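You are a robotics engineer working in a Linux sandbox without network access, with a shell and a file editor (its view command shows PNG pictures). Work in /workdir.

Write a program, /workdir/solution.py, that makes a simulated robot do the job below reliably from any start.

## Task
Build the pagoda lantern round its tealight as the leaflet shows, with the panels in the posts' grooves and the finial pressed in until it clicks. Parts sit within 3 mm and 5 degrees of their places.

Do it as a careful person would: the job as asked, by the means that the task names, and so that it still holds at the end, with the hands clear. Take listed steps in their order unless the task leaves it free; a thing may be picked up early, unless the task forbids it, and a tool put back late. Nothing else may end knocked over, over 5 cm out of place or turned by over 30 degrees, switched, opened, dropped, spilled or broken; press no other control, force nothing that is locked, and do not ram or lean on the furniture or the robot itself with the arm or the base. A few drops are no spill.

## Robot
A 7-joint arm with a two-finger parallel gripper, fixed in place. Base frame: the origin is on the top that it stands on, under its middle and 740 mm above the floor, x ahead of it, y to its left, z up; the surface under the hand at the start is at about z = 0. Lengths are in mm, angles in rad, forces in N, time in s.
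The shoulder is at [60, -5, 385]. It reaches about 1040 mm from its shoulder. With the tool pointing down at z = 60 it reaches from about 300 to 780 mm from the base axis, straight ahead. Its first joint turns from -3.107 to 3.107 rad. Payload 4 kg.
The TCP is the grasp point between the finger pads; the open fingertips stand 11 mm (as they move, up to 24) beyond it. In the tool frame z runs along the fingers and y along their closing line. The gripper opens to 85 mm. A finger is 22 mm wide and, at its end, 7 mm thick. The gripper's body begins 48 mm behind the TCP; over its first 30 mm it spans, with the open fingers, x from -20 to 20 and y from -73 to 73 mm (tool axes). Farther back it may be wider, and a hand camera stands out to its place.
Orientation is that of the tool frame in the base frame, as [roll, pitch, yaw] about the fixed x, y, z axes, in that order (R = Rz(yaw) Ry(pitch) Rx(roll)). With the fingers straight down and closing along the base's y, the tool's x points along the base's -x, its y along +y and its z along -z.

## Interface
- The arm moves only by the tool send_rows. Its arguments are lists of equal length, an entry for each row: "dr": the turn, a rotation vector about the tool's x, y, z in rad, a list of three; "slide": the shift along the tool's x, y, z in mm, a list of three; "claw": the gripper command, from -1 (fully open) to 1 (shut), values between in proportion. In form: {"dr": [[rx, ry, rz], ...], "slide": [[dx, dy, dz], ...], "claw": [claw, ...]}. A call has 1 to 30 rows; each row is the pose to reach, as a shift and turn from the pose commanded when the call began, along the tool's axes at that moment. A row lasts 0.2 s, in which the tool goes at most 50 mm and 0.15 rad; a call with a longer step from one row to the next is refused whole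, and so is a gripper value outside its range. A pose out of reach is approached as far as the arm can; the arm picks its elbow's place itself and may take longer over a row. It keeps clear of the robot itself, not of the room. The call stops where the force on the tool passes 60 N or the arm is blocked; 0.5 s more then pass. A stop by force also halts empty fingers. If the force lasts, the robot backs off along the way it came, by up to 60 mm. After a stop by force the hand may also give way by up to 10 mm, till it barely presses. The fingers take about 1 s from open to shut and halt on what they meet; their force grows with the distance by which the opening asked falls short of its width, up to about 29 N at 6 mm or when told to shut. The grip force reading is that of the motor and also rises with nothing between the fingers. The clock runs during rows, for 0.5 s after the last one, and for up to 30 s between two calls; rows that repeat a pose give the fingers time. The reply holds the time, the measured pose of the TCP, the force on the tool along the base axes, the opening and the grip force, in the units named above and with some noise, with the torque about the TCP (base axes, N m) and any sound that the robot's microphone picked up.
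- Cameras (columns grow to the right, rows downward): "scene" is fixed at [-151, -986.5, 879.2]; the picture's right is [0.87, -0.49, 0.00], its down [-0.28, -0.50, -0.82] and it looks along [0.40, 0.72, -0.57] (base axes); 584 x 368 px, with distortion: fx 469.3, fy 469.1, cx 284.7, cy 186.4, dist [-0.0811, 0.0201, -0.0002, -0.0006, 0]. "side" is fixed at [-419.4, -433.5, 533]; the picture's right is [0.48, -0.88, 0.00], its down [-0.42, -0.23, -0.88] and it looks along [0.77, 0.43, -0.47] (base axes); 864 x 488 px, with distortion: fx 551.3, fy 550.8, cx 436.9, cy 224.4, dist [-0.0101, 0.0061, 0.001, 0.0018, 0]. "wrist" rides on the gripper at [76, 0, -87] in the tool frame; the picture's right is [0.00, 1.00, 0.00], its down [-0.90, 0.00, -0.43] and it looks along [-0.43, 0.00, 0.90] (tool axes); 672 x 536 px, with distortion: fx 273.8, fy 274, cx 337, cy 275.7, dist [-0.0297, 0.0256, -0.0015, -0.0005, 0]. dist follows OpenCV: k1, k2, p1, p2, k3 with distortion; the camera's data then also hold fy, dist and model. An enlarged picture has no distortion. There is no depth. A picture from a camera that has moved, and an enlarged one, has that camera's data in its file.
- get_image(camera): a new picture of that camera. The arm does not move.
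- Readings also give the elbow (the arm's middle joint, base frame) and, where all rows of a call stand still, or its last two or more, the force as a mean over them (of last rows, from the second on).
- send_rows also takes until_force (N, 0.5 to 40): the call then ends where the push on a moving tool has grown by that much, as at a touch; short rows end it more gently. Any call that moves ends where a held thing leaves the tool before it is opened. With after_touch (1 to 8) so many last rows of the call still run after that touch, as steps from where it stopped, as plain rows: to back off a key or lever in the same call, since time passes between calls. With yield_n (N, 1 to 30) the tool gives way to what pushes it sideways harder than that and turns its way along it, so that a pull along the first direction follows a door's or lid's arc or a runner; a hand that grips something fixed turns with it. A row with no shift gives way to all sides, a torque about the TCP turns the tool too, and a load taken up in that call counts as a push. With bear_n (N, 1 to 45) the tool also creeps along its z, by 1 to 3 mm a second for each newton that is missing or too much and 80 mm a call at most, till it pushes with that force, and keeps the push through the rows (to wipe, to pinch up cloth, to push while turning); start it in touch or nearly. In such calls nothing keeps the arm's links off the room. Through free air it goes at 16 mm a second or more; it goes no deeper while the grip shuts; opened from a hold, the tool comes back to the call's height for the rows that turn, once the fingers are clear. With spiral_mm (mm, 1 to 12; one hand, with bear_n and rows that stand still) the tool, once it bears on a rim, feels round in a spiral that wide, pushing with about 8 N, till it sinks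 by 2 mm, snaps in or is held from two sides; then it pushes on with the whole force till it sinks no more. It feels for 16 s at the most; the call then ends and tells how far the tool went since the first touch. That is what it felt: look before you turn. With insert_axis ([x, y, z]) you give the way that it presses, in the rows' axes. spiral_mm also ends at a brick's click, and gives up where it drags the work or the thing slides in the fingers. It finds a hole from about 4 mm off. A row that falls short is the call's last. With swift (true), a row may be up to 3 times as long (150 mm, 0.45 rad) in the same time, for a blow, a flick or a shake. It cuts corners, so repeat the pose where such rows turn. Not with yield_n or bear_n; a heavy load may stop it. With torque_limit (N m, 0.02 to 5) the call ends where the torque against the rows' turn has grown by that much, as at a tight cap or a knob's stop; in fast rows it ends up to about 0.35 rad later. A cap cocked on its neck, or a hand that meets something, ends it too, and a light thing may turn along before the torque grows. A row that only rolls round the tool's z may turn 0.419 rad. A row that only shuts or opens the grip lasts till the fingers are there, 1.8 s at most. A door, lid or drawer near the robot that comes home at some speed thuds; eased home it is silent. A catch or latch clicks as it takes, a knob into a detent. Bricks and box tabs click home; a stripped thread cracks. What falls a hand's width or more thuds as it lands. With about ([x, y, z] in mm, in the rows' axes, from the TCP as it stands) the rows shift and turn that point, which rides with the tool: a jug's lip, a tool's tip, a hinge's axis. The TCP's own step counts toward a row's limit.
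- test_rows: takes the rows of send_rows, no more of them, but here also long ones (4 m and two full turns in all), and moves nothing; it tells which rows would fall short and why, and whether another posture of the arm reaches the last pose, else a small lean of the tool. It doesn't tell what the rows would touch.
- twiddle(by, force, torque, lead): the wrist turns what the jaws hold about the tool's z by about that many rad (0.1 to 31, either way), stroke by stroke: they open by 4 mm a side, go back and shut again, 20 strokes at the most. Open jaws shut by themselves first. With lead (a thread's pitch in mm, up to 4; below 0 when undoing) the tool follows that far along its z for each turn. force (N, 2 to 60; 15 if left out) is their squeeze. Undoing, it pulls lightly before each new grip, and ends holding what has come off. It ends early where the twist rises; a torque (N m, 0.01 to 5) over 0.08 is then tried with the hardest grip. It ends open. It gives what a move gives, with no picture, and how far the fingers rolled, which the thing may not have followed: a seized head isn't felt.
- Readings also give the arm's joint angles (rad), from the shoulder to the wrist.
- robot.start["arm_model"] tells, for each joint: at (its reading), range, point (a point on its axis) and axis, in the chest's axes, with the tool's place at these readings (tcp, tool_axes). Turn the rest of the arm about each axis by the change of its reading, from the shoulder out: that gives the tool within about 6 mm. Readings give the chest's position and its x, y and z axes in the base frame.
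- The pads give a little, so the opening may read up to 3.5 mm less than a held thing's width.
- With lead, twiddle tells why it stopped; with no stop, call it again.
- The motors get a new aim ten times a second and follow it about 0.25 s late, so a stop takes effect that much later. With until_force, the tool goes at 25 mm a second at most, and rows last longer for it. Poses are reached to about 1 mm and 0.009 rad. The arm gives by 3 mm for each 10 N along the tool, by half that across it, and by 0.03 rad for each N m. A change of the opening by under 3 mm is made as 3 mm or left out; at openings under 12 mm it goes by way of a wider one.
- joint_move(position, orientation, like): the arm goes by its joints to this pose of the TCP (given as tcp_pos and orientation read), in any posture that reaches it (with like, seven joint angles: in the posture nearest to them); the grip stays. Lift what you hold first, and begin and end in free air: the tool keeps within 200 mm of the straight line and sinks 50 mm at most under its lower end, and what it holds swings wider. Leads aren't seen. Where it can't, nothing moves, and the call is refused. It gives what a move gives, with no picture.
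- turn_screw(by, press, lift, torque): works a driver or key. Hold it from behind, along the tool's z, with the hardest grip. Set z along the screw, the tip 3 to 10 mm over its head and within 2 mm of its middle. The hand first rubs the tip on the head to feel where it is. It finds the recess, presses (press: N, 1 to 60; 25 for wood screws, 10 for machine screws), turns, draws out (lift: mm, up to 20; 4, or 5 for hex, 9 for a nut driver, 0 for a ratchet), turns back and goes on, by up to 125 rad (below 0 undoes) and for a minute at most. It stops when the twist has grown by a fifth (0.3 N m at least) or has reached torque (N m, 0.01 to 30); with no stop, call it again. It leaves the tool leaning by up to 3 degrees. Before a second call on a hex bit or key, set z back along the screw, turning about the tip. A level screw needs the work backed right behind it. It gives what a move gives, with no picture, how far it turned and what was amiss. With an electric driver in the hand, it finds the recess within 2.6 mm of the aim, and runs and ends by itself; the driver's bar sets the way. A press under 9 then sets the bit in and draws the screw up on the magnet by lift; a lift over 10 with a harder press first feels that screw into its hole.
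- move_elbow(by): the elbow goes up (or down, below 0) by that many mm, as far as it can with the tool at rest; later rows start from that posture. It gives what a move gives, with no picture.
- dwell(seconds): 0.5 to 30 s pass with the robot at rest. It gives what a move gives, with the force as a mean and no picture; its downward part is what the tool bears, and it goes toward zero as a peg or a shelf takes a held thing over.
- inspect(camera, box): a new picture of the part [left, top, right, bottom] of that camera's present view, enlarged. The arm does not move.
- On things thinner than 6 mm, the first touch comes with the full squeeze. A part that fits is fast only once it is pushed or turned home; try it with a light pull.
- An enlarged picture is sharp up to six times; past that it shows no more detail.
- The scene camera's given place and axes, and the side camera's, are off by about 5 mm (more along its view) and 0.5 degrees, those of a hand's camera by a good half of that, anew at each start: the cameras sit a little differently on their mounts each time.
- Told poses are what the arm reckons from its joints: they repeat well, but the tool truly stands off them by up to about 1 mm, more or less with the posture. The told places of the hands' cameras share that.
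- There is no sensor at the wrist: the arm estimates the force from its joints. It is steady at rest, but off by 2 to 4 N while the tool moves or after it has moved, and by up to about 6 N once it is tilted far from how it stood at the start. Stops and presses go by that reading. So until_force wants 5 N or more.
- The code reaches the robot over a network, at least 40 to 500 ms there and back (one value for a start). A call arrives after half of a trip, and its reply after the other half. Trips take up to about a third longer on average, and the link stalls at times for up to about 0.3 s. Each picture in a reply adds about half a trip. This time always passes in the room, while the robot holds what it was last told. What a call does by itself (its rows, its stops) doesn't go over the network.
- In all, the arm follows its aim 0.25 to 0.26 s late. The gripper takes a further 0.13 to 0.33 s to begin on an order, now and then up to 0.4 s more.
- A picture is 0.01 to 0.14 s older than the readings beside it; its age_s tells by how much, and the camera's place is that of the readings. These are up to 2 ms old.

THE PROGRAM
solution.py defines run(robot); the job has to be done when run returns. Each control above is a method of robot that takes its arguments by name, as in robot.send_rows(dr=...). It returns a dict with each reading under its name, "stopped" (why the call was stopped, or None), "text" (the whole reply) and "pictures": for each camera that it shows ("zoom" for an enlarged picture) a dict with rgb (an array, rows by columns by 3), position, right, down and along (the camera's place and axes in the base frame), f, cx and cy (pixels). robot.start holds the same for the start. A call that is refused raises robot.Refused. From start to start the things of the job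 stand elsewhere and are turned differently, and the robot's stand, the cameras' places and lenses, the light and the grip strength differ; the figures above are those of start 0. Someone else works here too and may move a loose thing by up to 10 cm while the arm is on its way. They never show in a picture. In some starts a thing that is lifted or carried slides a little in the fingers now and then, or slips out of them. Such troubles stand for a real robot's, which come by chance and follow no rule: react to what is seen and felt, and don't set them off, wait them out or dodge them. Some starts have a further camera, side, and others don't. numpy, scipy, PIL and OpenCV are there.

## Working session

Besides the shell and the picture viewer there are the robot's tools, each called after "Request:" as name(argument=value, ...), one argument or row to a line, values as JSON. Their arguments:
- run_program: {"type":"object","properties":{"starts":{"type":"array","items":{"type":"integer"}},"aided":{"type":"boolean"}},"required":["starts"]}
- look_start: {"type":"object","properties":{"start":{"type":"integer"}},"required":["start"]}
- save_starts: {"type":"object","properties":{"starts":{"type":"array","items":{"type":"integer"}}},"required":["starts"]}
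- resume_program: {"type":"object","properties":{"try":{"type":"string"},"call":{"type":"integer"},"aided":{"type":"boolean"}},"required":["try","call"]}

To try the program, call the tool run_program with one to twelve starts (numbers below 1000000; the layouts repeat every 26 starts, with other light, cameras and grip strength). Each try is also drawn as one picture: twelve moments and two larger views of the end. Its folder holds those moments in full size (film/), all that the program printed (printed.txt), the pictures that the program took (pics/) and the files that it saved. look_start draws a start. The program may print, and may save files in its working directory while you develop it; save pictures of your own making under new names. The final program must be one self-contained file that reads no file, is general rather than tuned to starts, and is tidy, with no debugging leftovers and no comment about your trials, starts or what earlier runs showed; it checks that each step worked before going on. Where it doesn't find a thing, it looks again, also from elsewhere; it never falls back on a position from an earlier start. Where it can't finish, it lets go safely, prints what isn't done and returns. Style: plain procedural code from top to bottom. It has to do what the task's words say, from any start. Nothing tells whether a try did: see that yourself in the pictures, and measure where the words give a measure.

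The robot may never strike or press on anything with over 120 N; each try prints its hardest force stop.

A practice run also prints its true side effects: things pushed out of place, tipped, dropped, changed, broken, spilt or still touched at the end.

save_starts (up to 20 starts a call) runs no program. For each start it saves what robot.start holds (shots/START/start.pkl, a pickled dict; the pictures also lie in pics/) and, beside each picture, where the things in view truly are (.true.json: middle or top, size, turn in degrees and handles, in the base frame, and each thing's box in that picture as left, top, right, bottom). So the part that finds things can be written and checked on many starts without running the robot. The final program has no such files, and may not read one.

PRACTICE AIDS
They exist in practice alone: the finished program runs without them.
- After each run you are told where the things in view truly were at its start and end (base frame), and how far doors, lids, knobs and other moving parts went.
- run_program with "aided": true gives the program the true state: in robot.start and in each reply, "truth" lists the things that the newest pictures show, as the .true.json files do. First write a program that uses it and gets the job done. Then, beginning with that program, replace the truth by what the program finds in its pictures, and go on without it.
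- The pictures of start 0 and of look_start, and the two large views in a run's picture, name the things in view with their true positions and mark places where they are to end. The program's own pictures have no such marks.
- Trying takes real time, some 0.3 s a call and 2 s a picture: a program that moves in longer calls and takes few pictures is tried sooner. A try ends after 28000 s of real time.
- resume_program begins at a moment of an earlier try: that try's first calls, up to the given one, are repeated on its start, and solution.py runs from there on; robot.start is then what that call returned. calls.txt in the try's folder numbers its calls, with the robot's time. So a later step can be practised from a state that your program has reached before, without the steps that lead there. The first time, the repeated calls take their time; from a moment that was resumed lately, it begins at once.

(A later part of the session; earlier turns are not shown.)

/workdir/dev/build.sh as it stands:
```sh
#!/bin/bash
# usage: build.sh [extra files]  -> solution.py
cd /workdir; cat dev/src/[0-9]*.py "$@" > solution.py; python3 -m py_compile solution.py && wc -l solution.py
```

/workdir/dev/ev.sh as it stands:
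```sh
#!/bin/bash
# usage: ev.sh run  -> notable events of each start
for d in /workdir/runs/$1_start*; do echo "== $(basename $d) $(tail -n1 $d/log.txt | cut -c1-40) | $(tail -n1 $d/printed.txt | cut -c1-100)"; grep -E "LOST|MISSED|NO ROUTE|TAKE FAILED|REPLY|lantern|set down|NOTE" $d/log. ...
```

Request:
run_program(
  starts=[3,4,10,16],
  aided=true,
)

```text
start 3: the program ran to its end; ended at 1360 s after 512 calls; force stops 0; side effects: none; picture: runs/044_start3/film.png
truly, at the start (base frame, mm): lantern plinth middle [428.0, 20.0, 12.0], turned 180.0 degrees; battery tealight middle [133.0, -457.0, 17.0], turned -46.0 degrees; grooved post middle [704.0, 216.0, 66.0], turned -135.0 degrees; fretwork panel middle [581.0, 319.0, 57.0], turned -135.0 degrees; grooved post middle [666.0, 178.0, 66.0], turned -135.0 degrees; fretwork panel middle [501.0, 240.0, 57.0], turned -135.0 degrees; grooved post middle [628.0, 140.0, 66.0], turned -135.0 degrees; fretwork panel middle [637.0, 262.0, 57.0], turned -135.0 degrees; grooved post middle [590.0, 102.0, 66.0], turned -135.0 degrees; fretwork panel middle [558.0, 183.0, 57.0], turned -135.0 degrees; large roof middle [152.0, -187.0, 27.0], turned -131.0 degrees; upper storey middle [361.0, -139.0, 25.0], turned -124.0 degrees; small roof middle [37.0, -332.0, 23.0], turned -38.0 degrees; brass finial middle [206.0, -277.0, 10.0], turned 39.0 degrees; leaflet middle [760.0, -32.0, 133.0], turned -139.0 degrees
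truly, at the end (base frame, mm): lantern plinth middle [428.0, 20.0, 12.0], turned 180.0 degrees; battery tealight middle [428.0, 20.0, 35.0], turned 22.0 degrees; grooved post middle [473.0, 64.0, 66.0], turned 180.0 degrees; fretwork panel middle [472.0, 20.0, 73.0], turned -90.0 degrees; grooved post middle [385.0, 64.0, 66.0], turned -90.0 degrees; fretwork panel middle [384.0, 20.0, 73.0], turned 90.0 degrees; grooved post middle [385.0, -24.0, 66.0], turned 179.0 degrees; fretwork panel middle [428.0, 64.0, 73.0], turned 180.0 degrees; grooved post middle [472.0, -24.0, 66.0], turned 180.0 degrees; fretwork panel middle [428.0, -24.0, 73.0], turned -180.0 degrees; large roof middle [428.0, 21.0, 144.0], turned -90.0 degrees; upper storey middle [428.0, 21.0, 187.0], turned -90.0 degrees; small roof middle [428.0, 20.0, 228.0], turned 90.0 degrees; brass finial middle [428.0, 20.0, 264.0], turned -44.0 degrees
The lantern is built and the finial clicked.

start 4: the program ran to its end; ended at 1470 s after 589 calls; force stops 0; side effects: none; picture: runs/044_start4/film.png
truly, at the start (base frame, mm): lantern plinth middle [327.0, 166.0, 12.0], turned -65.0 degrees; battery tealight middle [521.0, 95.0, 17.0], turned -8.0 degrees; grooved post middle [345.0, 651.0, 66.0], turned -90.0 degrees; fretwork panel middle [185.0, 636.0, 57.0], turned -90.0 degrees; grooved post middle [345.0, 597.0, 66.0], turned -90.0 degrees; fretwork panel middle [185.0, 524.0, 57.0], turned -90.0 degrees; grooved post middle [345.0, 543.0, 66.0], turned -90.0 degrees; fretwork panel middle [265.0, 636.0, 57.0], turned -90.0 degrees; grooved post middle [345.0, 489.0, 66.0], turned -90.0 degrees; fretwork panel middle [265.0, 524.0, 57.0], turned -90.0 degrees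; large roof middle [223.0, -38.0, 27.0], turned -97.0 degrees; upper storey middle [378.0, -273.0, 25.0], turned 156.0 degrees; small roof middle [172.0, -236.0, 23.0], turned -105.0 degrees; brass finial middle [410.0, -165.0, 10.0], turned -43.0 degrees; leaflet middle [486.0, 591.0, 133.0], turned -89.0 degrees
truly, at the end (base frame, mm): lantern plinth middle [327.0, 166.0, 12.0], turned -65.0 degrees; battery tealight middle [326.0, 166.0, 35.0], turned -6.0 degrees; grooved post middle [269.0, 188.0, 66.0], turned 115.0 degrees; grooved post middle [385.0, 144.0, 66.0], turned 115.0 degrees; fretwork panel middle [308.0, 206.0, 73.0], turned -155.0 degrees; grooved post middle [348.0, 225.0, 66.0], turned 115.0 degrees; fretwork panel middle [287.0, 148.0, 73.0], turned -65.0 degrees; grooved post middle [305.0, 108.0, 66.0], turned -155.0 degrees; fretwork panel middle [345.0, 126.0, 73.0], turned -155.0 degrees; large roof middle [326.0, 165.0, 144.0], turned -65.0 degrees; upper storey middle [326.0, 165.0, 187.0], turned 115.0 degrees; small roof middle [326.0, 165.0, 228.0], turned 25.0 degrees; brass finial middle [326.0, 165.0, 264.0], turned -103.0 degrees
The lantern is built and the finial clicked.

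start 10: the program ran to its end; ended at 1169 s after 485 calls; force stops 0; side effects: none; picture: runs/044_start10/film.png
truly, at the start (base frame, mm): lantern plinth middle [460.0, 69.0, 12.0], turned 47.0 degrees; battery tealight middle [271.0, -426.0, 17.0], turned 100.0 degrees; grooved post middle [704.0, 216.0, 66.0], turned -135.0 degrees; fretwork panel middle [581.0, 319.0, 57.0], turned -135.0 degrees; grooved post middle [666.0, 178.0, 66.0], turned -135.0 degrees; fretwork panel middle [501.0, 240.0, 57.0], turned -135.0 degrees; grooved post middle [628.0, 140.0, 66.0], turned -135.0 degrees; fretwork panel middle [637.0, 262.0, 57.0], turned -135.0 degrees; grooved post middle [590.0, 102.0, 66.0], turned -135.0 degrees; fretwork panel middle [558.0, 183.0, 57.0], turned -135.0 degrees; large roof middle [144.0, -202.0, 27.0], turned -133.0 degrees; upper storey middle [280.0, -326.0, 25.0], turned 50.0 degrees; small roof middle [32.0, -320.0, 23.0], turned -145.0 degrees; brass finial middle [210.0, -21.0, 10.0], turned 73.0 degrees
truly, at the end (base frame, mm): lantern plinth middle [460.0, 69.0, 12.0], turned 47.0 degrees; battery tealight middle [460.0, 69.0, 35.0], turned 170.0 degrees; grooved post middle [523.0, 72.0, 66.0], turned -133.0 degrees; fretwork panel middle [493.0, 39.0, 73.0], turned -133.0 degrees; grooved post middle [398.0, 67.0, 66.0], turned -133.0 degrees; fretwork panel middle [491.0, 102.0, 73.0], turned -43.0 degrees; grooved post middle [463.0, 7.0, 66.0], turned 137.0 degrees; fretwork panel middle [428.0, 99.0, 73.0], turned -133.0 degrees; grooved post middle [458.0, 132.0, 66.0], turned -133.0 degrees; fretwork panel middle [431.0, 37.0, 73.0], turned -43.0 degrees; large roof middle [461.0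, 69.0, 144.0], turned -42.0 degrees; upper storey middle [461.0, 69.0, 187.0], turned 138.0 degrees; small roof middle [461.0, 69.0, 228.0], turned -41.0 degrees; brass finial middle [461.0, 69.0, 264.0], turned -100.0 degrees
The lantern is built and the finial clicked.

start 16: the program ran to its end; ended at 1584 s after 580 calls; force stops 0; side effects: none; picture: runs/044_start16/film.png
truly, at the start (base frame, mm): lantern plinth middle [238.0, 196.0, 12.0], turned -155.0 degrees; battery tealight middle [290.0, -141.0, 17.0], turned 40.0 degrees; grooved post middle [669.0, 252.0, 66.0], turned -135.0 degrees; fretwork panel middle [545.0, 354.0, 57.0], turned -135.0 degrees; grooved post middle [631.0, 214.0, 66.0], turned -135.0 degrees; fretwork panel middle [466.0, 275.0, 57.0], turned -135.0 degrees; grooved post middle [593.0, 175.0, 66.0], turned -135.0 degrees; fretwork panel middle [602.0, 298.0, 57.0], turned -135.0 degrees; grooved post middle [554.0, 137.0, 66.0], turned -135.0 degrees; fretwork panel middle [523.0, 218.0, 57.0], turned -135.0 degrees; large roof middle [443.0, 35.0, 27.0], turned 154.0 degrees; upper storey middle [148.0, -156.0, 25.0], turned -17.0 degrees; small roof middle [-2.0, -280.0, 23.0], turned -161.0 degrees; brass finial middle [265.0, -270.0, 10.0], turned -135.0 degrees
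truly, at the end (base frame, mm): lantern plinth middle [238.0, 196.0, 12.0], turned -155.0 degrees; battery tealight middle [238.0, 195.0, 35.0], turned 110.0 degrees; grooved post middle [216.0, 137.0, 66.0], turned 115.0 degrees; fretwork panel middle [219.0, 236.0, 73.0], turned -155.0 degrees; grooved post middle [296.0, 174.0, 66.0], turned -155.0 degrees; fretwork panel middle [278.0, 215.0, 73.0], turned -65.0 degrees; grooved post middle [179.0, 217.0, 66.0], turned 24.0 degrees; fretwork panel middle [197.0, 177.0, 73.0], turned -65.0 degrees; grooved post middle [259.0, 254.0, 66.0], turned -155.0 degrees; fretwork panel middle [256.0, 155.0, 73.0], turned -155.0 degrees; large roof middle [238.0, 196.0, 144.0], turned -156.0 degrees; upper storey middle [237.0, 196.0, 187.0], turned 24.0 degrees; small roof middle [238.0, 195.0, 228.0], turned -66.0 degrees; brass finial middle [238.0, 195.0, 264.0], turned -90.0 degrees
The lantern is built and the finial clicked.
```

```bash
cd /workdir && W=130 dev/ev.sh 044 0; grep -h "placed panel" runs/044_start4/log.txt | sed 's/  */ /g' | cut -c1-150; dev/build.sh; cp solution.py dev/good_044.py
```

```text
== 044_start10 [485 1169 171] END rss 428 | The lantern is built and the finial clicked.
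== 044_start16 [580 1584 231] END rss 489 | The lantern is built and the finial clicked.
== 044_start3 [512 1359 185] END rss 457 | The lantern is built and the finial clicked.
== 044_start4 [589 1470 183] END rss 469 | The lantern is built and the finial clicked.
[389 976 158] placed panel [-0. 0.67 1. 1.03 -0.01 0.31] 0.97 true ([308.0, 206.0, 73.0], -155.0, 0, [24.0, 122.0])
[407 1027 161] placed panel [ 0.09 0.01 0.05 -0.52 -0.03 -0.09] 0.94 true ([346.0, 126.0, 73.0], -155.0, 1, [24.0, 122.0])
[451 1135 168] placed panel [ 0.01 -0.68 0.05 -0.08 0.05 0.03] 0.94 true ([367.0, 185.0, 73.0], -65.0, 0, [24.0, 122.0])
[468 1181 170] placed panel [ 0.23 -0.04 0.11 0.08 0.06 0.43] 0.98 true ([287.0, 148.0, 73.0], -65.0, 0, [24.0, 122.0])
2115 solution.py
```

Request:
run_program(
  starts=[78,79,80,81,82,83,84,85,86,87,88,89],
)

```text
start 78: the program ran to its end; ended at 824 s after 338 calls; force stops 0; side effects: none; picture: runs/045_start78/film.png
truly, at the start (base frame, mm): lantern plinth middle [427.0, 152.0, 12.0], turned -95.0 degrees; battery tealight middle [302.0, -365.0, 17.0], turned -46.0 degrees; grooved post middle [775.0, 287.0, 66.0], turned -135.0 degrees; fretwork panel middle [651.0, 390.0, 57.0], turned -135.0 degrees; grooved post middle [737.0, 249.0, 66.0], turned -135.0 degrees; fretwork panel middle [572.0, 310.0, 57.0], turned -135.0 degrees; grooved post middle [699.0, 211.0, 66.0], turned -135.0 degrees; fretwork panel middle [708.0, 333.0, 57.0], turned -135.0 degrees; grooved post middle [660.0, 173.0, 66.0], turned -135.0 degrees; fretwork panel middle [629.0, 254.0, 57.0], turned -135.0 degrees; large roof middle [218.0, 61.0, 27.0], turned -138.0 degrees; upper storey middle [468.0, -255.0, 25.0], turned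 151.0 degrees; small roof middle [89.0, -285.0, 23.0], turned -66.0 degrees; brass finial middle [533.0, -130.0, 10.0], turned 32.0 degrees
truly, at the end (base frame, mm): lantern plinth middle [427.0, 152.0, 12.0], turned -95.0 degrees; battery tealight middle [427.0, 152.0, 35.0], turned 38.0 degrees; grooved post middle [378.0, 112.0, 66.0], turned 85.0 degrees; fretwork panel middle [422.0, 109.0, 73.0], turned 175.0 degrees; grooved post middle [387.0, 200.0, 66.0], turned 84.0 degrees; fretwork panel middle [431.0, 196.0, 73.0], turned 175.0 degrees; grooved post middle [466.0, 105.0, 66.0], turned 175.0 degrees; fretwork panel middle [383.0, 156.0, 73.0], turned 85.0 degrees; grooved post middle [475.0, 192.0, 66.0], turned 175.0 degrees; fretwork panel middle [471.0, 149.0, 73.0], turned -95.0 degrees; large roof middle [426.0, 152.0, 144.0], turned 175.0 degrees; upper storey middle [426.0, 152.0, 187.0], turned 175.0 degrees; small roof middle [427.0, 152.0, 228.0], turned -95.0 degrees; brass finial middle [427.0, 152.0, 264.0], turned 121.0 degrees
The lantern is built and the finial clicked.

start 79: the program ran to its end; ended at 951 s after 390 calls; force stops 0; side effects: none; picture: runs/045_start79/film.png
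truly, at the start (base frame, mm): lantern plinth middle [183.0, 224.0, 12.0], turned -3.0 degrees; battery tealight middle [311.0, -95.0, 17.0], turned 92.0 degrees; grooved post middle [295.0, 551.0, 66.0], turned -90.0 degrees; fretwork panel middle [135.0, 536.0, 57.0], turned -90.0 degrees; grooved post middle [295.0, 497.0, 66.0], turned -90.0 degrees; fretwork panel middle [135.0, 424.0, 57.0], turned -90.0 degrees; grooved post middle [295.0, 443.0, 66.0], turned -90.0 degrees; fretwork panel middle [215.0, 536.0, 57.0], turned -90.0 degrees; grooved post middle [295.0, 389.0, 66.0], turned -90.0 degrees; fretwork panel middle [215.0, 424.0, 57.0], turned -90.0 degrees; large roof middle [345.0, -306.0, 27.0], turned -178.0 degrees; upper storey middle [241.0, -97.0, 25.0], turned -57.0 degrees; small roof middle [73.0, -261.0, 23.0], turned -121.0 degrees; brass finial middle [251.0, 25.0, 10.0], turned -128.0 degrees
truly, at the end (base frame, mm): lantern plinth middle [183.0, 224.0, 12.0], turned -3.0 degrees; battery tealight middle [183.0, 224.0, 35.0], turned 179.0 degrees; grooved post middle [229.0, 266.0, 66.0], turned -93.0 degrees; fretwork panel middle [227.0, 222.0, 73.0], turned -93.0 degrees; grooved post middle [136.0, 183.0, 66.0], turned 86.0 degrees; fretwork panel middle [138.0, 227.0, 73.0], turned -93.0 degrees; grooved post middle [141.0, 271.0, 66.0], turned -94.0 degrees; fretwork panel middle [180.0, 180.0, 73.0], turned 177.0 degrees; grooved post middle [224.0, 178.0, 66.0], turned -93.0 degrees; fretwork panel middle [186.0, 268.0, 73.0], turned 177.0 degrees; large roof middle [183.0, 224.0, 144.0], turned -93.0 degrees; upper storey middle [183.0, 224.0, 187.0], turned 87.0 degrees; small roof middle [182.0, 224.0, 228.0], turned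 87.0 degrees; brass finial middle [182.0, 224.0, 264.0], turned -63.0 degrees
The lantern is built and the finial clicked.

start 80: the program ran to its end; ended at 981 s after 393 calls; force stops 0; side effects: none; picture: runs/045_start80/film.png
truly, at the start (base frame, mm): lantern plinth middle [348.0, 153.0, 12.0], turned -79.0 degrees; battery tealight middle [165.0, -152.0, 17.0], turned 157.0 degrees; grooved post middle [704.0, 287.0, 66.0], turned -135.0 degrees; fretwork panel middle [581.0, 390.0, 57.0], turned -135.0 degrees; grooved post middle [666.0, 249.0, 66.0], turned -135.0 degrees; fretwork panel middle [501.0, 310.0, 57.0], turned -135.0 degrees; grooved post middle [628.0, 211.0, 66.0], turned -135.0 degrees; fretwork panel middle [637.0, 333.0, 57.0], turned -135.0 degrees; grooved post middle [590.0, 173.0, 66.0], turned -135.0 degrees; fretwork panel middle [558.0, 254.0, 57.0], turned -135.0 degrees; large roof middle [426.0, -51.0, 27.0], turned 50.0 degrees; upper storey middle [208.0, -428.0, 25.0], turned -38.0 degrees; small roof middle [4.0, -290.0, 23.0], turned -13.0 degrees; brass finial middle [178.0, -368.0, 10.0], turned 174.0 degrees; leaflet middle [784.0, 152.0, 133.0], turned -144.0 degrees
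truly, at the end (base frame, mm): lantern plinth middle [348.0, 153.0, 12.0], turned -79.0 degrees; battery tealight middle [349.0, 153.0, 35.0], turned -124.0 degrees; grooved post middle [297.0, 188.0, 66.0], turned 101.0 degrees; fretwork panel middle [392.0, 162.0, 73.0], turned -79.0 degrees; grooved post middle [313.0, 101.0, 66.0], turned 101.0 degrees; fretwork panel middle [341.0, 196.0, 73.0], turned -169.0 degrees; grooved post middle [400.0, 118.0, 66.0], turned 101.0 degrees; fretwork panel middle [305.0, 145.0, 73.0], turned -79.0 degrees; grooved post middle [383.0, 205.0, 66.0], turned 101.0 degrees; fretwork panel middle [358.0, 110.0, 73.0], turned -169.0 degrees; large roof middle [349.0, 153.0, 144.0], turned 101.0 degrees; upper storey middle [349.0, 153.0, 187.0], turned 11.0 degrees; small roof middle [350.0, 154.0, 228.0], turned 11.0 degrees; brass finial middle [350.0, 154.0, 264.0], turned -96.0 degrees
The lantern is built and the finial clicked.

start 81: the program ran to its end; ended at 834 s after 359 calls; force stops 0; side effects: none; picture: runs/045_start81/film.png
truly, at the start (base frame, mm): lantern plinth middle [428.0, 20.0, 12.0], turned 180.0 degrees; battery tealight middle [133.0, -457.0, 17.0], turned -46.0 degrees; grooved post middle [704.0, 216.0, 66.0], turned -135.0 degrees; fretwork panel middle [581.0, 319.0, 57.0], turned -135.0 degrees; grooved post middle [666.0, 178.0, 66.0], turned -135.0 degrees; fretwork panel middle [501.0, 240.0, 57.0], turned -135.0 degrees; grooved post middle [628.0, 140.0, 66.0], turned -135.0 degrees; fretwork panel middle [637.0, 262.0, 57.0], turned -135.0 degrees; grooved post middle [590.0, 102.0, 66.0], turned -135.0 degrees; fretwork panel middle [558.0, 183.0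, 57.0], turned -135.0 degrees; large roof middle [152.0, -187.0, 27.0], turned -131.0 degrees; upper storey middle [361.0, -139.0, 25.0], turned -124.0 degrees; small roof middle [37.0, -332.0, 23.0], turned -38.0 degrees; brass finial middle [206.0, -277.0, 10.0], turned 39.0 degrees; leaflet middle [760.0, -32.0, 133.0], turned -139.0 degrees
truly, at the end (base frame, mm): lantern plinth middle [428.0, 20.0, 12.0], turned 180.0 degrees; battery tealight middle [428.0, 20.0, 35.0], turned 22.0 degrees; grooved post middle [384.0, 64.0, 66.0], turned 90.0 degrees; fretwork panel middle [473.0, 21.0, 73.0], turned -90.0 degrees; grooved post middle [384.0, -24.0, 66.0], turned -180.0 degrees; fretwork panel middle [429.0, 65.0, 73.0], turned -180.0 degrees; grooved post middle [473.0, -24.0, 66.0], turned 180.0 degrees; fretwork panel middle [384.0, 21.0, 73.0], turned -90.0 degrees; grooved post middle [473.0, 64.0, 66.0], turned 180.0 degrees; fretwork panel middle [429.0, -24.0, 73.0], turned 180.0 degrees; large roof middle [429.0, 20.0, 144.0], turned -90.0 degrees; upper storey middle [429.0, 21.0, 187.0], turned -90.0 degrees; small roof middle [429.0, 21.0, 228.0], turned 89.0 degrees; brass finial middle [429.0, 21.0, 264.0], turned -48.0 degrees
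The lantern is built and the finial clicked.

start 82: the program ran to its end; ended at 845 s after 347 calls; force stops 0; side effects: none; picture: runs/045_start82/film.png
truly, at the start (base frame, mm): lantern plinth middle [327.0, 166.0, 12.0], turned -65.0 degrees; battery tealight middle [521.0, 95.0, 17.0], turned -8.0 degrees; grooved post middle [345.0, 651.0, 66.0], turned -90.0 degrees; fretwork panel middle [185.0, 636.0, 57.0], turned -90.0 degrees; grooved post middle [345.0, 597.0, 66.0], turned -90.0 degrees; fretwork panel middle [185.0, 524.0, 57.0], turned -90.0 degrees; grooved post middle [345.0, 543.0, 66.0], turned -90.0 degrees; fretwork panel middle [265.0, 636.0, 57.0], turned -90.0 degrees; grooved post middle [345.0, 489.0, 66.0], turned -90.0 degrees; fretwork panel middle [265.0, 524.0, 57.0], turned -90.0 degrees; large roof middle [223.0, -38.0, 27.0], turned -97.0 degrees; upper storey middle [378.0, -273.0, 25.0], turned 156.0 degrees; small roof middle [172.0, -236.0, 23.0], turned -105.0 degrees; brass finial middle [410.0, -165.0, 10.0], turned -43.0 degrees; leaflet middle [486.0, 591.0, 133.0], turned -89.0 degrees
truly, at the end (base frame, mm): lantern plinth middle [327.0, 166.0, 12.0], turned -65.0 degrees; battery tealight middle [326.0, 166.0, 35.0], turned -6.0 degrees; grooved post middle [305.0, 108.0, 66.0], turned 115.0 degrees; fretwork panel middle [366.0, 185.0, 73.0], turned -65.0 degrees; grooved post middle [348.0, 224.0, 66.0], turned 115.0 degrees; fretwork panel middle [308.0, 206.0, 73.0], turned -156.0 degrees; grooved post middle [268.0, 188.0, 66.0], turned 114.0 degrees; fretwork panel middle [287.0, 148.0, 73.0], turned -65.0 degrees; grooved post middle [385.0, 144.0, 66.0], turned 115.0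 degrees; fretwork panel middle [345.0, 126.0, 73.0], turned -155.0 degrees; large roof middle [326.0, 166.0, 144.0], turned -65.0 degrees; upper storey middle [325.0, 166.0, 187.0], turned 115.0 degrees; small roof middle [325.0, 166.0, 228.0], turned 25.0 degrees; brass finial middle [325.0, 166.0, 264.0], turned -102.0 degrees
The lantern is built and the finial clicked.

start 83: the program ran to its end; ended at 1327 s after 480 calls; force stops 0; side effects: none; picture: runs/045_start83/film.png
truly, at the start (base frame, mm): lantern plinth middle [396.0, 25.0, 12.0], turned 116.0 degrees; battery tealight middle [180.0, 53.0, 17.0], turned -168.0 degrees; grooved post middle [570.0, -351.0, 66.0], turned 135.0 degrees; fretwork panel middle [672.0, -227.0, 57.0], turned 135.0 degrees; grooved post middle [532.0, -313.0, 66.0], turned 135.0 degrees; fretwork panel middle [593.0, -148.0, 57.0], turned 135.0 degrees; grooved post middle [494.0, -274.0, 66.0], turned 135.0 degrees; fretwork panel middle [616.0, -284.0, 57.0], turned 135.0 degrees; grooved post middle [455.0, -236.0, 66.0], turned 135.0 degrees; fretwork panel middle [537.0, -204.0, 57.0], turned 135.0 degrees; large roof middle [231.0, 231.0, 27.0], turned 127.0 degrees; upper storey middle [29.0, -158.0, 25.0], turned -114.0 degrees; small roof middle [23.0, 331.0, 23.0], turned -25.0 degrees; brass finial middle [280.0, 102.0, 10.0], turned 128.0 degrees
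truly, at the end (base frame, mm): lantern plinth middle [396.0, 25.0, 12.0], turned 116.0 degrees; battery tealight middle [395.0, 25.0, 35.0], turned 173.0 degrees; grooved post middle [375.0, -34.0, 66.0], turned -154.0 degrees; fretwork panel middle [436.0, 45.0, 73.0], turned 116.0 degrees; grooved post middle [455.0, 4.0, 66.0], turned -154.0 degrees; fretwork panel middle [377.0, 64.0, 73.0], turned -154.0 degrees; grooved post middle [417.0, 84.0, 66.0], turned -153.0 degrees; fretwork panel middle [415.0, -15.0, 73.0], turned -155.0 degrees; grooved post middle [337.0, 46.0, 66.0], turned -155.0 degrees; fretwork panel middle [356.0, 6.0, 73.0], turned 116.0 degrees; large roof middle [396.0, 26.0, 144.0], turned -154.0 degrees; small roof middle [396.0, 26.0, 228.0], turned -64.0 degrees; brass finial middle [396.0, 26.0, 264.0], turned -80.0 degrees
The lantern is built and the finial clicked.

start 84: the program ran to its end; ended at 839 s after 369 calls; force stops 0; side effects: none; picture: runs/045_start84/film.png
truly, at the start (base frame, mm): lantern plinth middle [348.0, 103.0, 12.0], turned 5.0 degrees; battery tealight middle [394.0, -322.0, 17.0], turned -29.0 degrees; grooved post middle [704.0, 216.0, 66.0], turned -135.0 degrees; fretwork panel middle [581.0, 319.0, 57.0], turned -135.0 degrees; grooved post middle [666.0, 178.0, 66.0], turned -135.0 degrees; fretwork panel middle [501.0, 240.0, 57.0], turned -135.0 degrees; grooved post middle [628.0, 140.0, 66.0], turned -135.0 degrees; fretwork panel middle [637.0, 262.0, 57.0], turned -135.0 degrees; grooved post middle [590.0, 102.0, 66.0], turned -135.0 degrees; fretwork panel middle [558.0, 183.0, 57.0], turned -135.0 degrees; large roof middle [125.0, -218.0, 27.0], turned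 -127.0 degrees; upper storey middle [251.0, -50.0, 25.0], turned -121.0 degrees; small roof middle [29.0, -402.0, 23.0], turned 55.0 degrees; brass finial middle [243.0, -337.0, 10.0], turned 7.0 degrees; leaflet middle [783.0, -75.0, 133.0], turned -129.0 degrees
truly, at the end (base frame, mm): lantern plinth middle [348.0, 103.0, 12.0], turned 5.0 degrees; battery tealight middle [348.0, 103.0, 35.0], turned 44.0 degrees; grooved post middle [300.0, 143.0, 66.0], turned -174.0 degrees; fretwork panel middle [353.0, 60.0, 73.0], turned -175.0 degrees; grooved post middle [309.0, 55.0, 66.0], turned -175.0 degrees; fretwork panel middle [344.0, 148.0, 73.0], turned -175.0 degrees; grooved post middle [388.0, 151.0, 66.0], turned -174.0 degrees; fretwork panel middle [305.0, 100.0, 73.0], turned -84.0 degrees; grooved post middle [397.0, 64.0, 66.0], turned -175.0 degrees; fretwork panel middle [393.0, 108.0, 73.0], turned -84.0 degrees; large roof middle [348.0, 103.0, 144.0], turned -84.0 degrees; upper storey middle [349.0, 104.0, 187.0], turned -84.0 degrees; small roof middle [348.0, 104.0, 228.0], turned -84.0 degrees; brass finial middle [348.0, 104.0, 264.0], turned 161.0 degrees
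The lantern is built and the finial clicked.

start 85: the program ran to its end; ended at 903 s after 376 calls; force stops 0; side effects: none; picture: runs/045_start85/film.png
truly, at the start (base frame, mm): lantern plinth middle [320.0, 136.0, 12.0], turned -164.0 degrees; battery tealight middle [537.0, -82.0, 17.0], turned 12.0 degrees; grooved post middle [345.0, 451.0, 66.0], turned -90.0 degrees; fretwork panel middle [185.0, 436.0, 57.0], turned -90.0 degrees; grooved post middle [345.0, 397.0, 66.0], turned -90.0 degrees; fretwork panel middle [185.0, 324.0, 57.0], turned -90.0 degrees; grooved post middle [345.0, 343.0, 66.0], turned -90.0 degrees; fretwork panel middle [265.0, 436.0, 57.0], turned -90.0 degrees; grooved post middle [345.0, 289.0, 66.0], turned -90.0 degrees; fretwork panel middle [265.0, 324.0, 57.0], turned -90.0 degrees; large roof middle [138.0, -227.0, 27.0], turned -53.0 degrees; upper storey middle [329.0, -170.0, 25.0], turned 64.0 degrees; small roof middle [414.0, -445.0, 23.0], turned -105.0 degrees; brass finial middle [432.0, -93.0, 10.0], turned 16.0 degrees; leaflet middle [551.0, 366.0, 133.0], turned -92.0 degrees
truly, at the end (base frame, mm): lantern plinth middle [320.0, 136.0, 12.0], turned -164.0 degrees; battery tealight middle [320.0, 135.0, 35.0], turned 164.0 degrees; grooved post middle [350.0, 190.0, 66.0], turned -74.0 degrees; fretwork panel middle [333.0, 93.0, 73.0], turned -164.0 degrees; grooved post middle [266.0, 166.0, 66.0], turned -164.0 degrees; fretwork panel middle [277.0, 124.0, 73.0], turned -74.0 degrees; grooved post middle [290.0, 81.0, 66.0], turned -164.0 degrees; fretwork panel middle [308.0, 178.0, 73.0], turned -164.0 degrees; grooved post middle [375.0, 106.0, 66.0], turned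 -74.0 degrees; fretwork panel middle [363.0, 149.0, 73.0], turned -74.0 degrees; large roof middle [321.0, 135.0, 144.0], turned 106.0 degrees; upper storey middle [320.0, 136.0, 187.0], turned -163.0 degrees; small roof middle [320.0, 136.0, 228.0], turned -74.0 degrees; brass finial middle [320.0, 136.0, 264.0], turned 93.0 degrees; leaflet middle [551.0, 366.0, 133.0], turned -92.0 degrees
The lantern is built and the finial clicked.

start 86: the program ran to its end; ended at 834 s after 362 calls; force stops 0; side effects: none; picture: runs/045_start86/film.png
truly, at the start (base frame, mm): lantern plinth middle [448.0, 142.0, 12.0], turned 130.0 degrees; battery tealight middle [300.0, -233.0, 17.0], turned -52.0 degrees; grooved post middle [704.0, 287.0, 66.0], turned -135.0 degrees; fretwork panel middle [581.0, 390.0, 57.0], turned -135.0 degrees; grooved post middle [666.0, 249.0, 66.0], turned -135.0 degrees; fretwork panel middle [501.0, 310.0, 57.0], turned -135.0 degrees; grooved post middle [628.0, 211.0, 66.0], turned -135.0 degrees; fretwork panel middle [637.0, 333.0, 57.0], turned -135.0 degrees; grooved post middle [590.0, 173.0, 66.0], turned -135.0 degrees; fretwork panel middle [558.0, 254.0, 57.0], turned -135.0 degrees; large roof middle [337.0, -58.0, 27.0], turned -49.0 degrees; upper storey middle [184.0, -133.0, 25.0], turned 60.0 degrees; small roof middle [49.0, -315.0, 23.0], turned -110.0 degrees; brass finial middle [250.0, 50.0, 10.0], turned -123.0 degrees; leaflet middle [734.0, 65.0, 133.0], turned -120.0 degrees
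truly, at the end (base frame, mm): lantern plinth middle [448.0, 142.0, 12.0], turned 130.0 degrees; battery tealight middle [449.0, 142.0, 35.0], turned -12.0 degrees; grooved post middle [443.0, 79.0, 66.0], turned 131.0 degrees; fretwork panel middle [482.0, 171.0, 73.0], turned 130.0 degrees; grooved post middle [510.0, 137.0, 66.0], turned 130.0 degrees; fretwork panel middle [477.0, 108.0, 73.0], turned -140.0 degrees; grooved post middle [386.0, 147.0, 66.0], turned 130.0 degrees; fretwork panel middle [420.0, 176.0, 73.0], turned -139.0 degrees; grooved post middle [453.0, 204.0, 66.0], turned 130.0 degrees; fretwork panel middle [415.0, 113.0, 73.0], turned 130.0 degrees; large roof middle [448.0, 143.0, 144.0], turned 131.0 degrees; upper storey middle [448.0, 143.0, 187.0], turned 131.0 degrees; small roof middle [448.0, 143.0, 228.0], turned -49.0 degrees; brass finial middle [448.0, 143.0, 264.0], turned -55.0 degrees
The lantern is built and the finial clicked.

start 87: the program ran to its end; ended at 815 s after 354 calls; force stops 0; side effects: none; picture: runs/045_start87/film.png
truly, at the start (base frame, mm): lantern plinth middle [358.0, 143.0, 12.0], turned -80.0 degrees; battery tealight middle [301.0, -401.0, 17.0], turned 24.0 degrees; grooved post middle [704.0, 216.0, 66.0], turned -135.0 degrees; fretwork panel middle [581.0, 319.0, 57.0], turned -135.0 degrees; grooved post middle [666.0, 178.0, 66.0], turned -135.0 degrees; fretwork panel middle [501.0, 240.0, 57.0], turned -135.0 degrees; grooved post middle [628.0, 140.0, 66.0], turned -135.0 degrees; fretwork panel middle [637.0, 262.0, 57.0], turned -135.0 degrees; grooved post middle [590.0, 102.0, 66.0], turned -135.0 degrees; fretwork panel middle [558.0, 183.0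, 57.0], turned -135.0 degrees; large roof middle [471.0, -169.0, 27.0], turned 150.0 degrees; upper storey middle [251.0, -120.0, 25.0], turned -51.0 degrees; small roof middle [20.0, -250.0, 23.0], turned -113.0 degrees; brass finial middle [350.0, -238.0, 10.0], turned -20.0 degrees
truly, at the end (base frame, mm): lantern plinth middle [358.0, 143.0, 12.0], turned -80.0 degrees; battery tealight middle [358.0, 143.0, 35.0], turned 101.0 degrees; grooved post middle [394.0, 194.0, 66.0], turned 100.0 degrees; fretwork panel middle [351.0, 187.0, 73.0], turned -170.0 degrees; grooved post middle [409.0, 107.0, 66.0], turned 100.0 degrees; fretwork panel middle [366.0, 99.0, 73.0], turned -170.0 degrees; grooved post middle [307.0, 179.0, 66.0], turned 100.0 degrees; fretwork panel middle [402.0, 151.0, 73.0], turned -80.0 degrees; grooved post middle [322.0, 92.0, 66.0], turned 100.0 degrees; fretwork panel middle [314.0, 136.0, 73.0], turned -80.0 degrees; large roof middle [358.0, 143.0, 144.0], turned -171.0 degrees; upper storey middle [358.0, 143.0, 187.0], turned 9.0 degrees; small roof middle [359.0, 143.0, 228.0], turned 9.0 degrees; brass finial middle [359.0, 143.0, 264.0], turned 83.0 degrees
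The lantern is built and the finial clicked.

start 88: the program ran to its end; ended at 938 s after 366 calls; force stops 0; side effects: none; picture: runs/045_start88/film.png
truly, at the start (base frame, mm): lantern plinth middle [460.0, 69.0, 12.0], turned 47.0 degrees; battery tealight middle [271.0, -426.0, 17.0], turned 100.0 degrees; grooved post middle [704.0, 216.0, 66.0], turned -135.0 degrees; fretwork panel middle [581.0, 319.0, 57.0], turned -135.0 degrees; grooved post middle [666.0, 178.0, 66.0], turned -135.0 degrees; fretwork panel middle [501.0, 240.0, 57.0], turned -135.0 degrees; grooved post middle [628.0, 140.0, 66.0], turned -135.0 degrees; fretwork panel middle [637.0, 262.0, 57.0], turned -135.0 degrees; grooved post middle [590.0, 102.0, 66.0], turned -135.0 degrees; fretwork panel middle [558.0, 183.0, 57.0], turned -135.0 degrees; large roof middle [144.0, -202.0, 27.0], turned -133.0 degrees; upper storey middle [280.0, -326.0, 25.0], turned 50.0 degrees; small roof middle [32.0, -320.0, 23.0], turned -145.0 degrees; brass finial middle [210.0, -21.0, 10.0], turned 73.0 degrees
truly, at the end (base frame, mm): lantern plinth middle [460.0, 69.0, 12.0], turned 47.0 degrees; battery tealight middle [460.0, 69.0, 35.0], turned 170.0 degrees; grooved post middle [458.0, 132.0, 66.0], turned -133.0 degrees; fretwork panel middle [491.0, 101.0, 73.0], turned 137.0 degrees; grooved post middle [463.0, 7.0, 66.0], turned 138.0 degrees; fretwork panel middle [493.0, 39.0, 73.0], turned -133.0 degrees; grooved post middle [523.0, 72.0, 66.0], turned -133.0 degrees; fretwork panel middle [428.0, 99.0, 73.0], turned -132.0 degrees; grooved post middle [398.0, 66.0, 66.0], turned -133.0 degrees; fretwork panel middle [431.0, 36.0, 73.0],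 turned 137.0 degrees; large roof middle [460.0, 69.0, 144.0], turned -43.0 degrees; upper storey middle [461.0, 69.0, 187.0], turned 137.0 degrees; small roof middle [461.0, 69.0, 228.0], turned -42.0 degrees; brass finial middle [461.0, 69.0, 264.0], turned -102.0 degrees
The lantern is built and the finial clicked.

start 89: the program did not end by itself; ended at 260 s after 118 calls; force stops 0; side effects: none; picture: runs/045_start89/film.png
truly, at the start (base frame, mm): lantern plinth middle [39.0, 294.0, 12.0], turned 49.0 degrees; battery tealight middle [258.0, 230.0, 17.0], turned 2.0 degrees; grooved post middle [245.0, 601.0, 66.0], turned -90.0 degrees; fretwork panel middle [85.0, 586.0, 57.0], turned -90.0 degrees; grooved post middle [245.0, 547.0, 66.0], turned -90.0 degrees; fretwork panel middle [85.0, 474.0, 57.0], turned -90.0 degrees; grooved post middle [245.0, 493.0, 66.0], turned -90.0 degrees; fretwork panel middle [165.0, 586.0, 57.0], turned -90.0 degrees; grooved post middle [245.0, 439.0, 66.0], turned -90.0 degrees; fretwork panel middle [165.0, 474.0, 57.0], turned -90.0 degrees; large roof middle [408.0, 87.0, 27.0], turned -93.0 degrees; upper storey middle [159.0, 107.0, 25.0], turned -177.0 degrees; small roof middle [65.0, -270.0, 23.0], turned -112.0 degrees; brass finial middle [243.0, 186.0, 10.0], turned 142.0 degrees
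truly, at the end (base frame, mm): lantern plinth middle [39.0, 294.0, 12.0], turned 49.0 degrees; battery tealight middle [258.0, 230.0, 17.0], turned 2.0 degrees; grooved post middle [245.0, 601.0, 66.0], turned -90.0 degrees; fretwork panel middle [85.0, 586.0, 57.0], turned -90.0 degrees; grooved post middle [245.0, 547.0, 66.0], turned -90.0 degrees; fretwork panel middle [85.0, 474.0, 57.0], turned -90.0 degrees; grooved post middle [245.0, 493.0, 66.0], turned -90.0 degrees; fretwork panel middle [165.0, 586.0, 57.0], turned -90.0 degrees; grooved post middle [245.0, 439.0, 66.0], turned -90.0 degrees; fretwork panel middle [165.0, 474.0, 57.0], turned -90.0 degrees; large roof middle [408.0, 87.0, 27.0], turned -93.0 degrees; upper storey middle [159.0, 107.0, 25.0], turned -177.0 degrees; small roof middle [65.0, -270.0, 23.0], turned -112.0 degrees; brass finial middle [243.0, 186.0, 10.0], turned 142.0 degrees; leaflet middle [490.0, 423.0, 133.0], turned -92.0 degrees
```

```bash
cd /workdir; ls runs/045_start89; head -c 3000 runs/045_start89/printed.txt; echo; tail -n 15 runs/045_start89/calls.txt | cut -c1-220; echo; wc runs/045_start89/log.txt; tail -n 40 runs/045_start89/log.txt | cut -c1-220
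```

```text
calls.txt
film
film.png
fits.pkl
joints.txt
log.txt
pics
printed.txt
solution.py

104 233.2 s inspect
105 236.7 s send_rows
106 238.8 s move_elbow
107 239.0 s get_image
108 239.5 s inspect
109 243.2 s send_rows
110 248.1 s send_rows
111 251.0 s move_elbow
112 251.2 s get_image
113 251.7 s inspect
114 252.8 s inspect
115 257.3 s send_rows
116 259.3 s send_rows
117 259.5 s get_image
118 260.0 s inspect

  31  464 2534 runs/045_start89/log.txt
[5 11 1] survey [ 50. 340. 380.  11.  19. 150.]
[7 17 1] survey [-50. 340. 380.  11.  19. 150.]
[12 29 1] survey [-75. 470. 380.   0. -22.   0.]
[14 35 2] survey [ -0. 471. 379.  -0. -22.   0.]
[16 40 2] survey [ 75. 472. 380.   0. -22.  -0.]
[18 44 2] survey [ 50. 599. 380.  -0. -22.  -0.]
[20 48 2] survey [ 20. 499. 380.  -0. -22.   0.]
[22 54 2] survey [-20. 499. 381.  -0. -22.   0.]
[24 58 3] survey [-50. 599. 380.  -0. -22.   0.]
[31 76 5] examine plinth [ 37.5 292.5  52.5] -> [ 40.1  292.85   2.92  -0.17   0.03  49.27] 0.99
[42 95 5] calibration view [ 39.06 293.64   3.26   0.08   0.06  49.24] 1.0
[47 107 6] calibration view [ 40.79 294.05   3.05  -0.15  -0.02  49.26] 0.99
[58 122 6] calibration view [ 39.48 293.68   3.58  -0.07   0.22  49.2 ] 1.0
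[61 129 6] calibration view [ 38.6  296.22   3.38   0.21   0.11  49.11] 1.0
[67 141 7] calibration view [ 40.4  294.6    3.25   0.06  -0.19  49.17] 0.98
[75 153 7] calibration view [ 39.01 295.11   3.46   0.01  -0.2   49.2 ] 0.99
[75 153 7] mount [ 0.06 -1.54  3.23] [-0.04  0.1   0.21] plinth [ 39.47 294.28  -0.04  -0.01  -0.01  49.05] misfit 1.63
[78 160 10] examine large roof [407.5  87.5   0. ] -> [408.01  87.32   0.07  -0.04  -0.06  -3.09] 0.96
[83 174 13] examine small roof [  57.5 -267.5   67.5] -> [  64.63 -270.01    1.01    0.      0.08   67.59] 1.0
[89 194 16] examine panel [165.  582.5  90. ] -> [165.59 585.75   6.29   0.02   0.21  90.  ] 0.97
[90 194 17] examine panel [165.  472.5  90. ] -> [165.52 475.14   7.45   0.    -0.89  89.92] 0.97
[91 194 17] examine panel [ 85.  587.5  90. ] -> [ 84.64 586.25   6.17   0.17  -0.03  89.82] 0.99
[96 213 19] examine panel [  95.  -137.5    0. ] -> [  81.2  -127.67    8.      1.03   -0.17    0.53] 0.55
[101 229 20] examine panel [ 85. 475.  90.] -> [ 85.44 474.31   6.8    0.02  -0.13  89.99] 0.99
[102 229 21] examine post [247.5 440.    0. ] -> [243.99 439.6    8.39   0.19   0.88  -1.01] 0.83
[103 229 22] examine post [245.  547.5   0. ] -> [243.61 546.38   8.61  -0.31   1.02   1.77] 0.91
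[104 229 22] examine post [247.5 495.    0. ] -> [243.46 493.15   7.97   0.02   1.3    0.62] 0.93
[108 239 23] examine post [245. 600.   0.] -> [245.44 600.74   7.64  -0.05   0.05  -0.24] 0.88
[113 251 25] examine upper storey [157.5 105.    0. ] -> [159.48 106.84   0.53  -0.01  -0.01   3.13] 0.99
[114 251 26] examine tealight [257.5 230.    0. ] -> [258.3  230.28   0.08  -0.03   0.04  -0.  ] 0.87
[118 259 30] examine finial [ 222.6   179.67 -165.  ] -> [ 266.37  189.04   16.35 -179.88   74.61    7.62] 0.81
```

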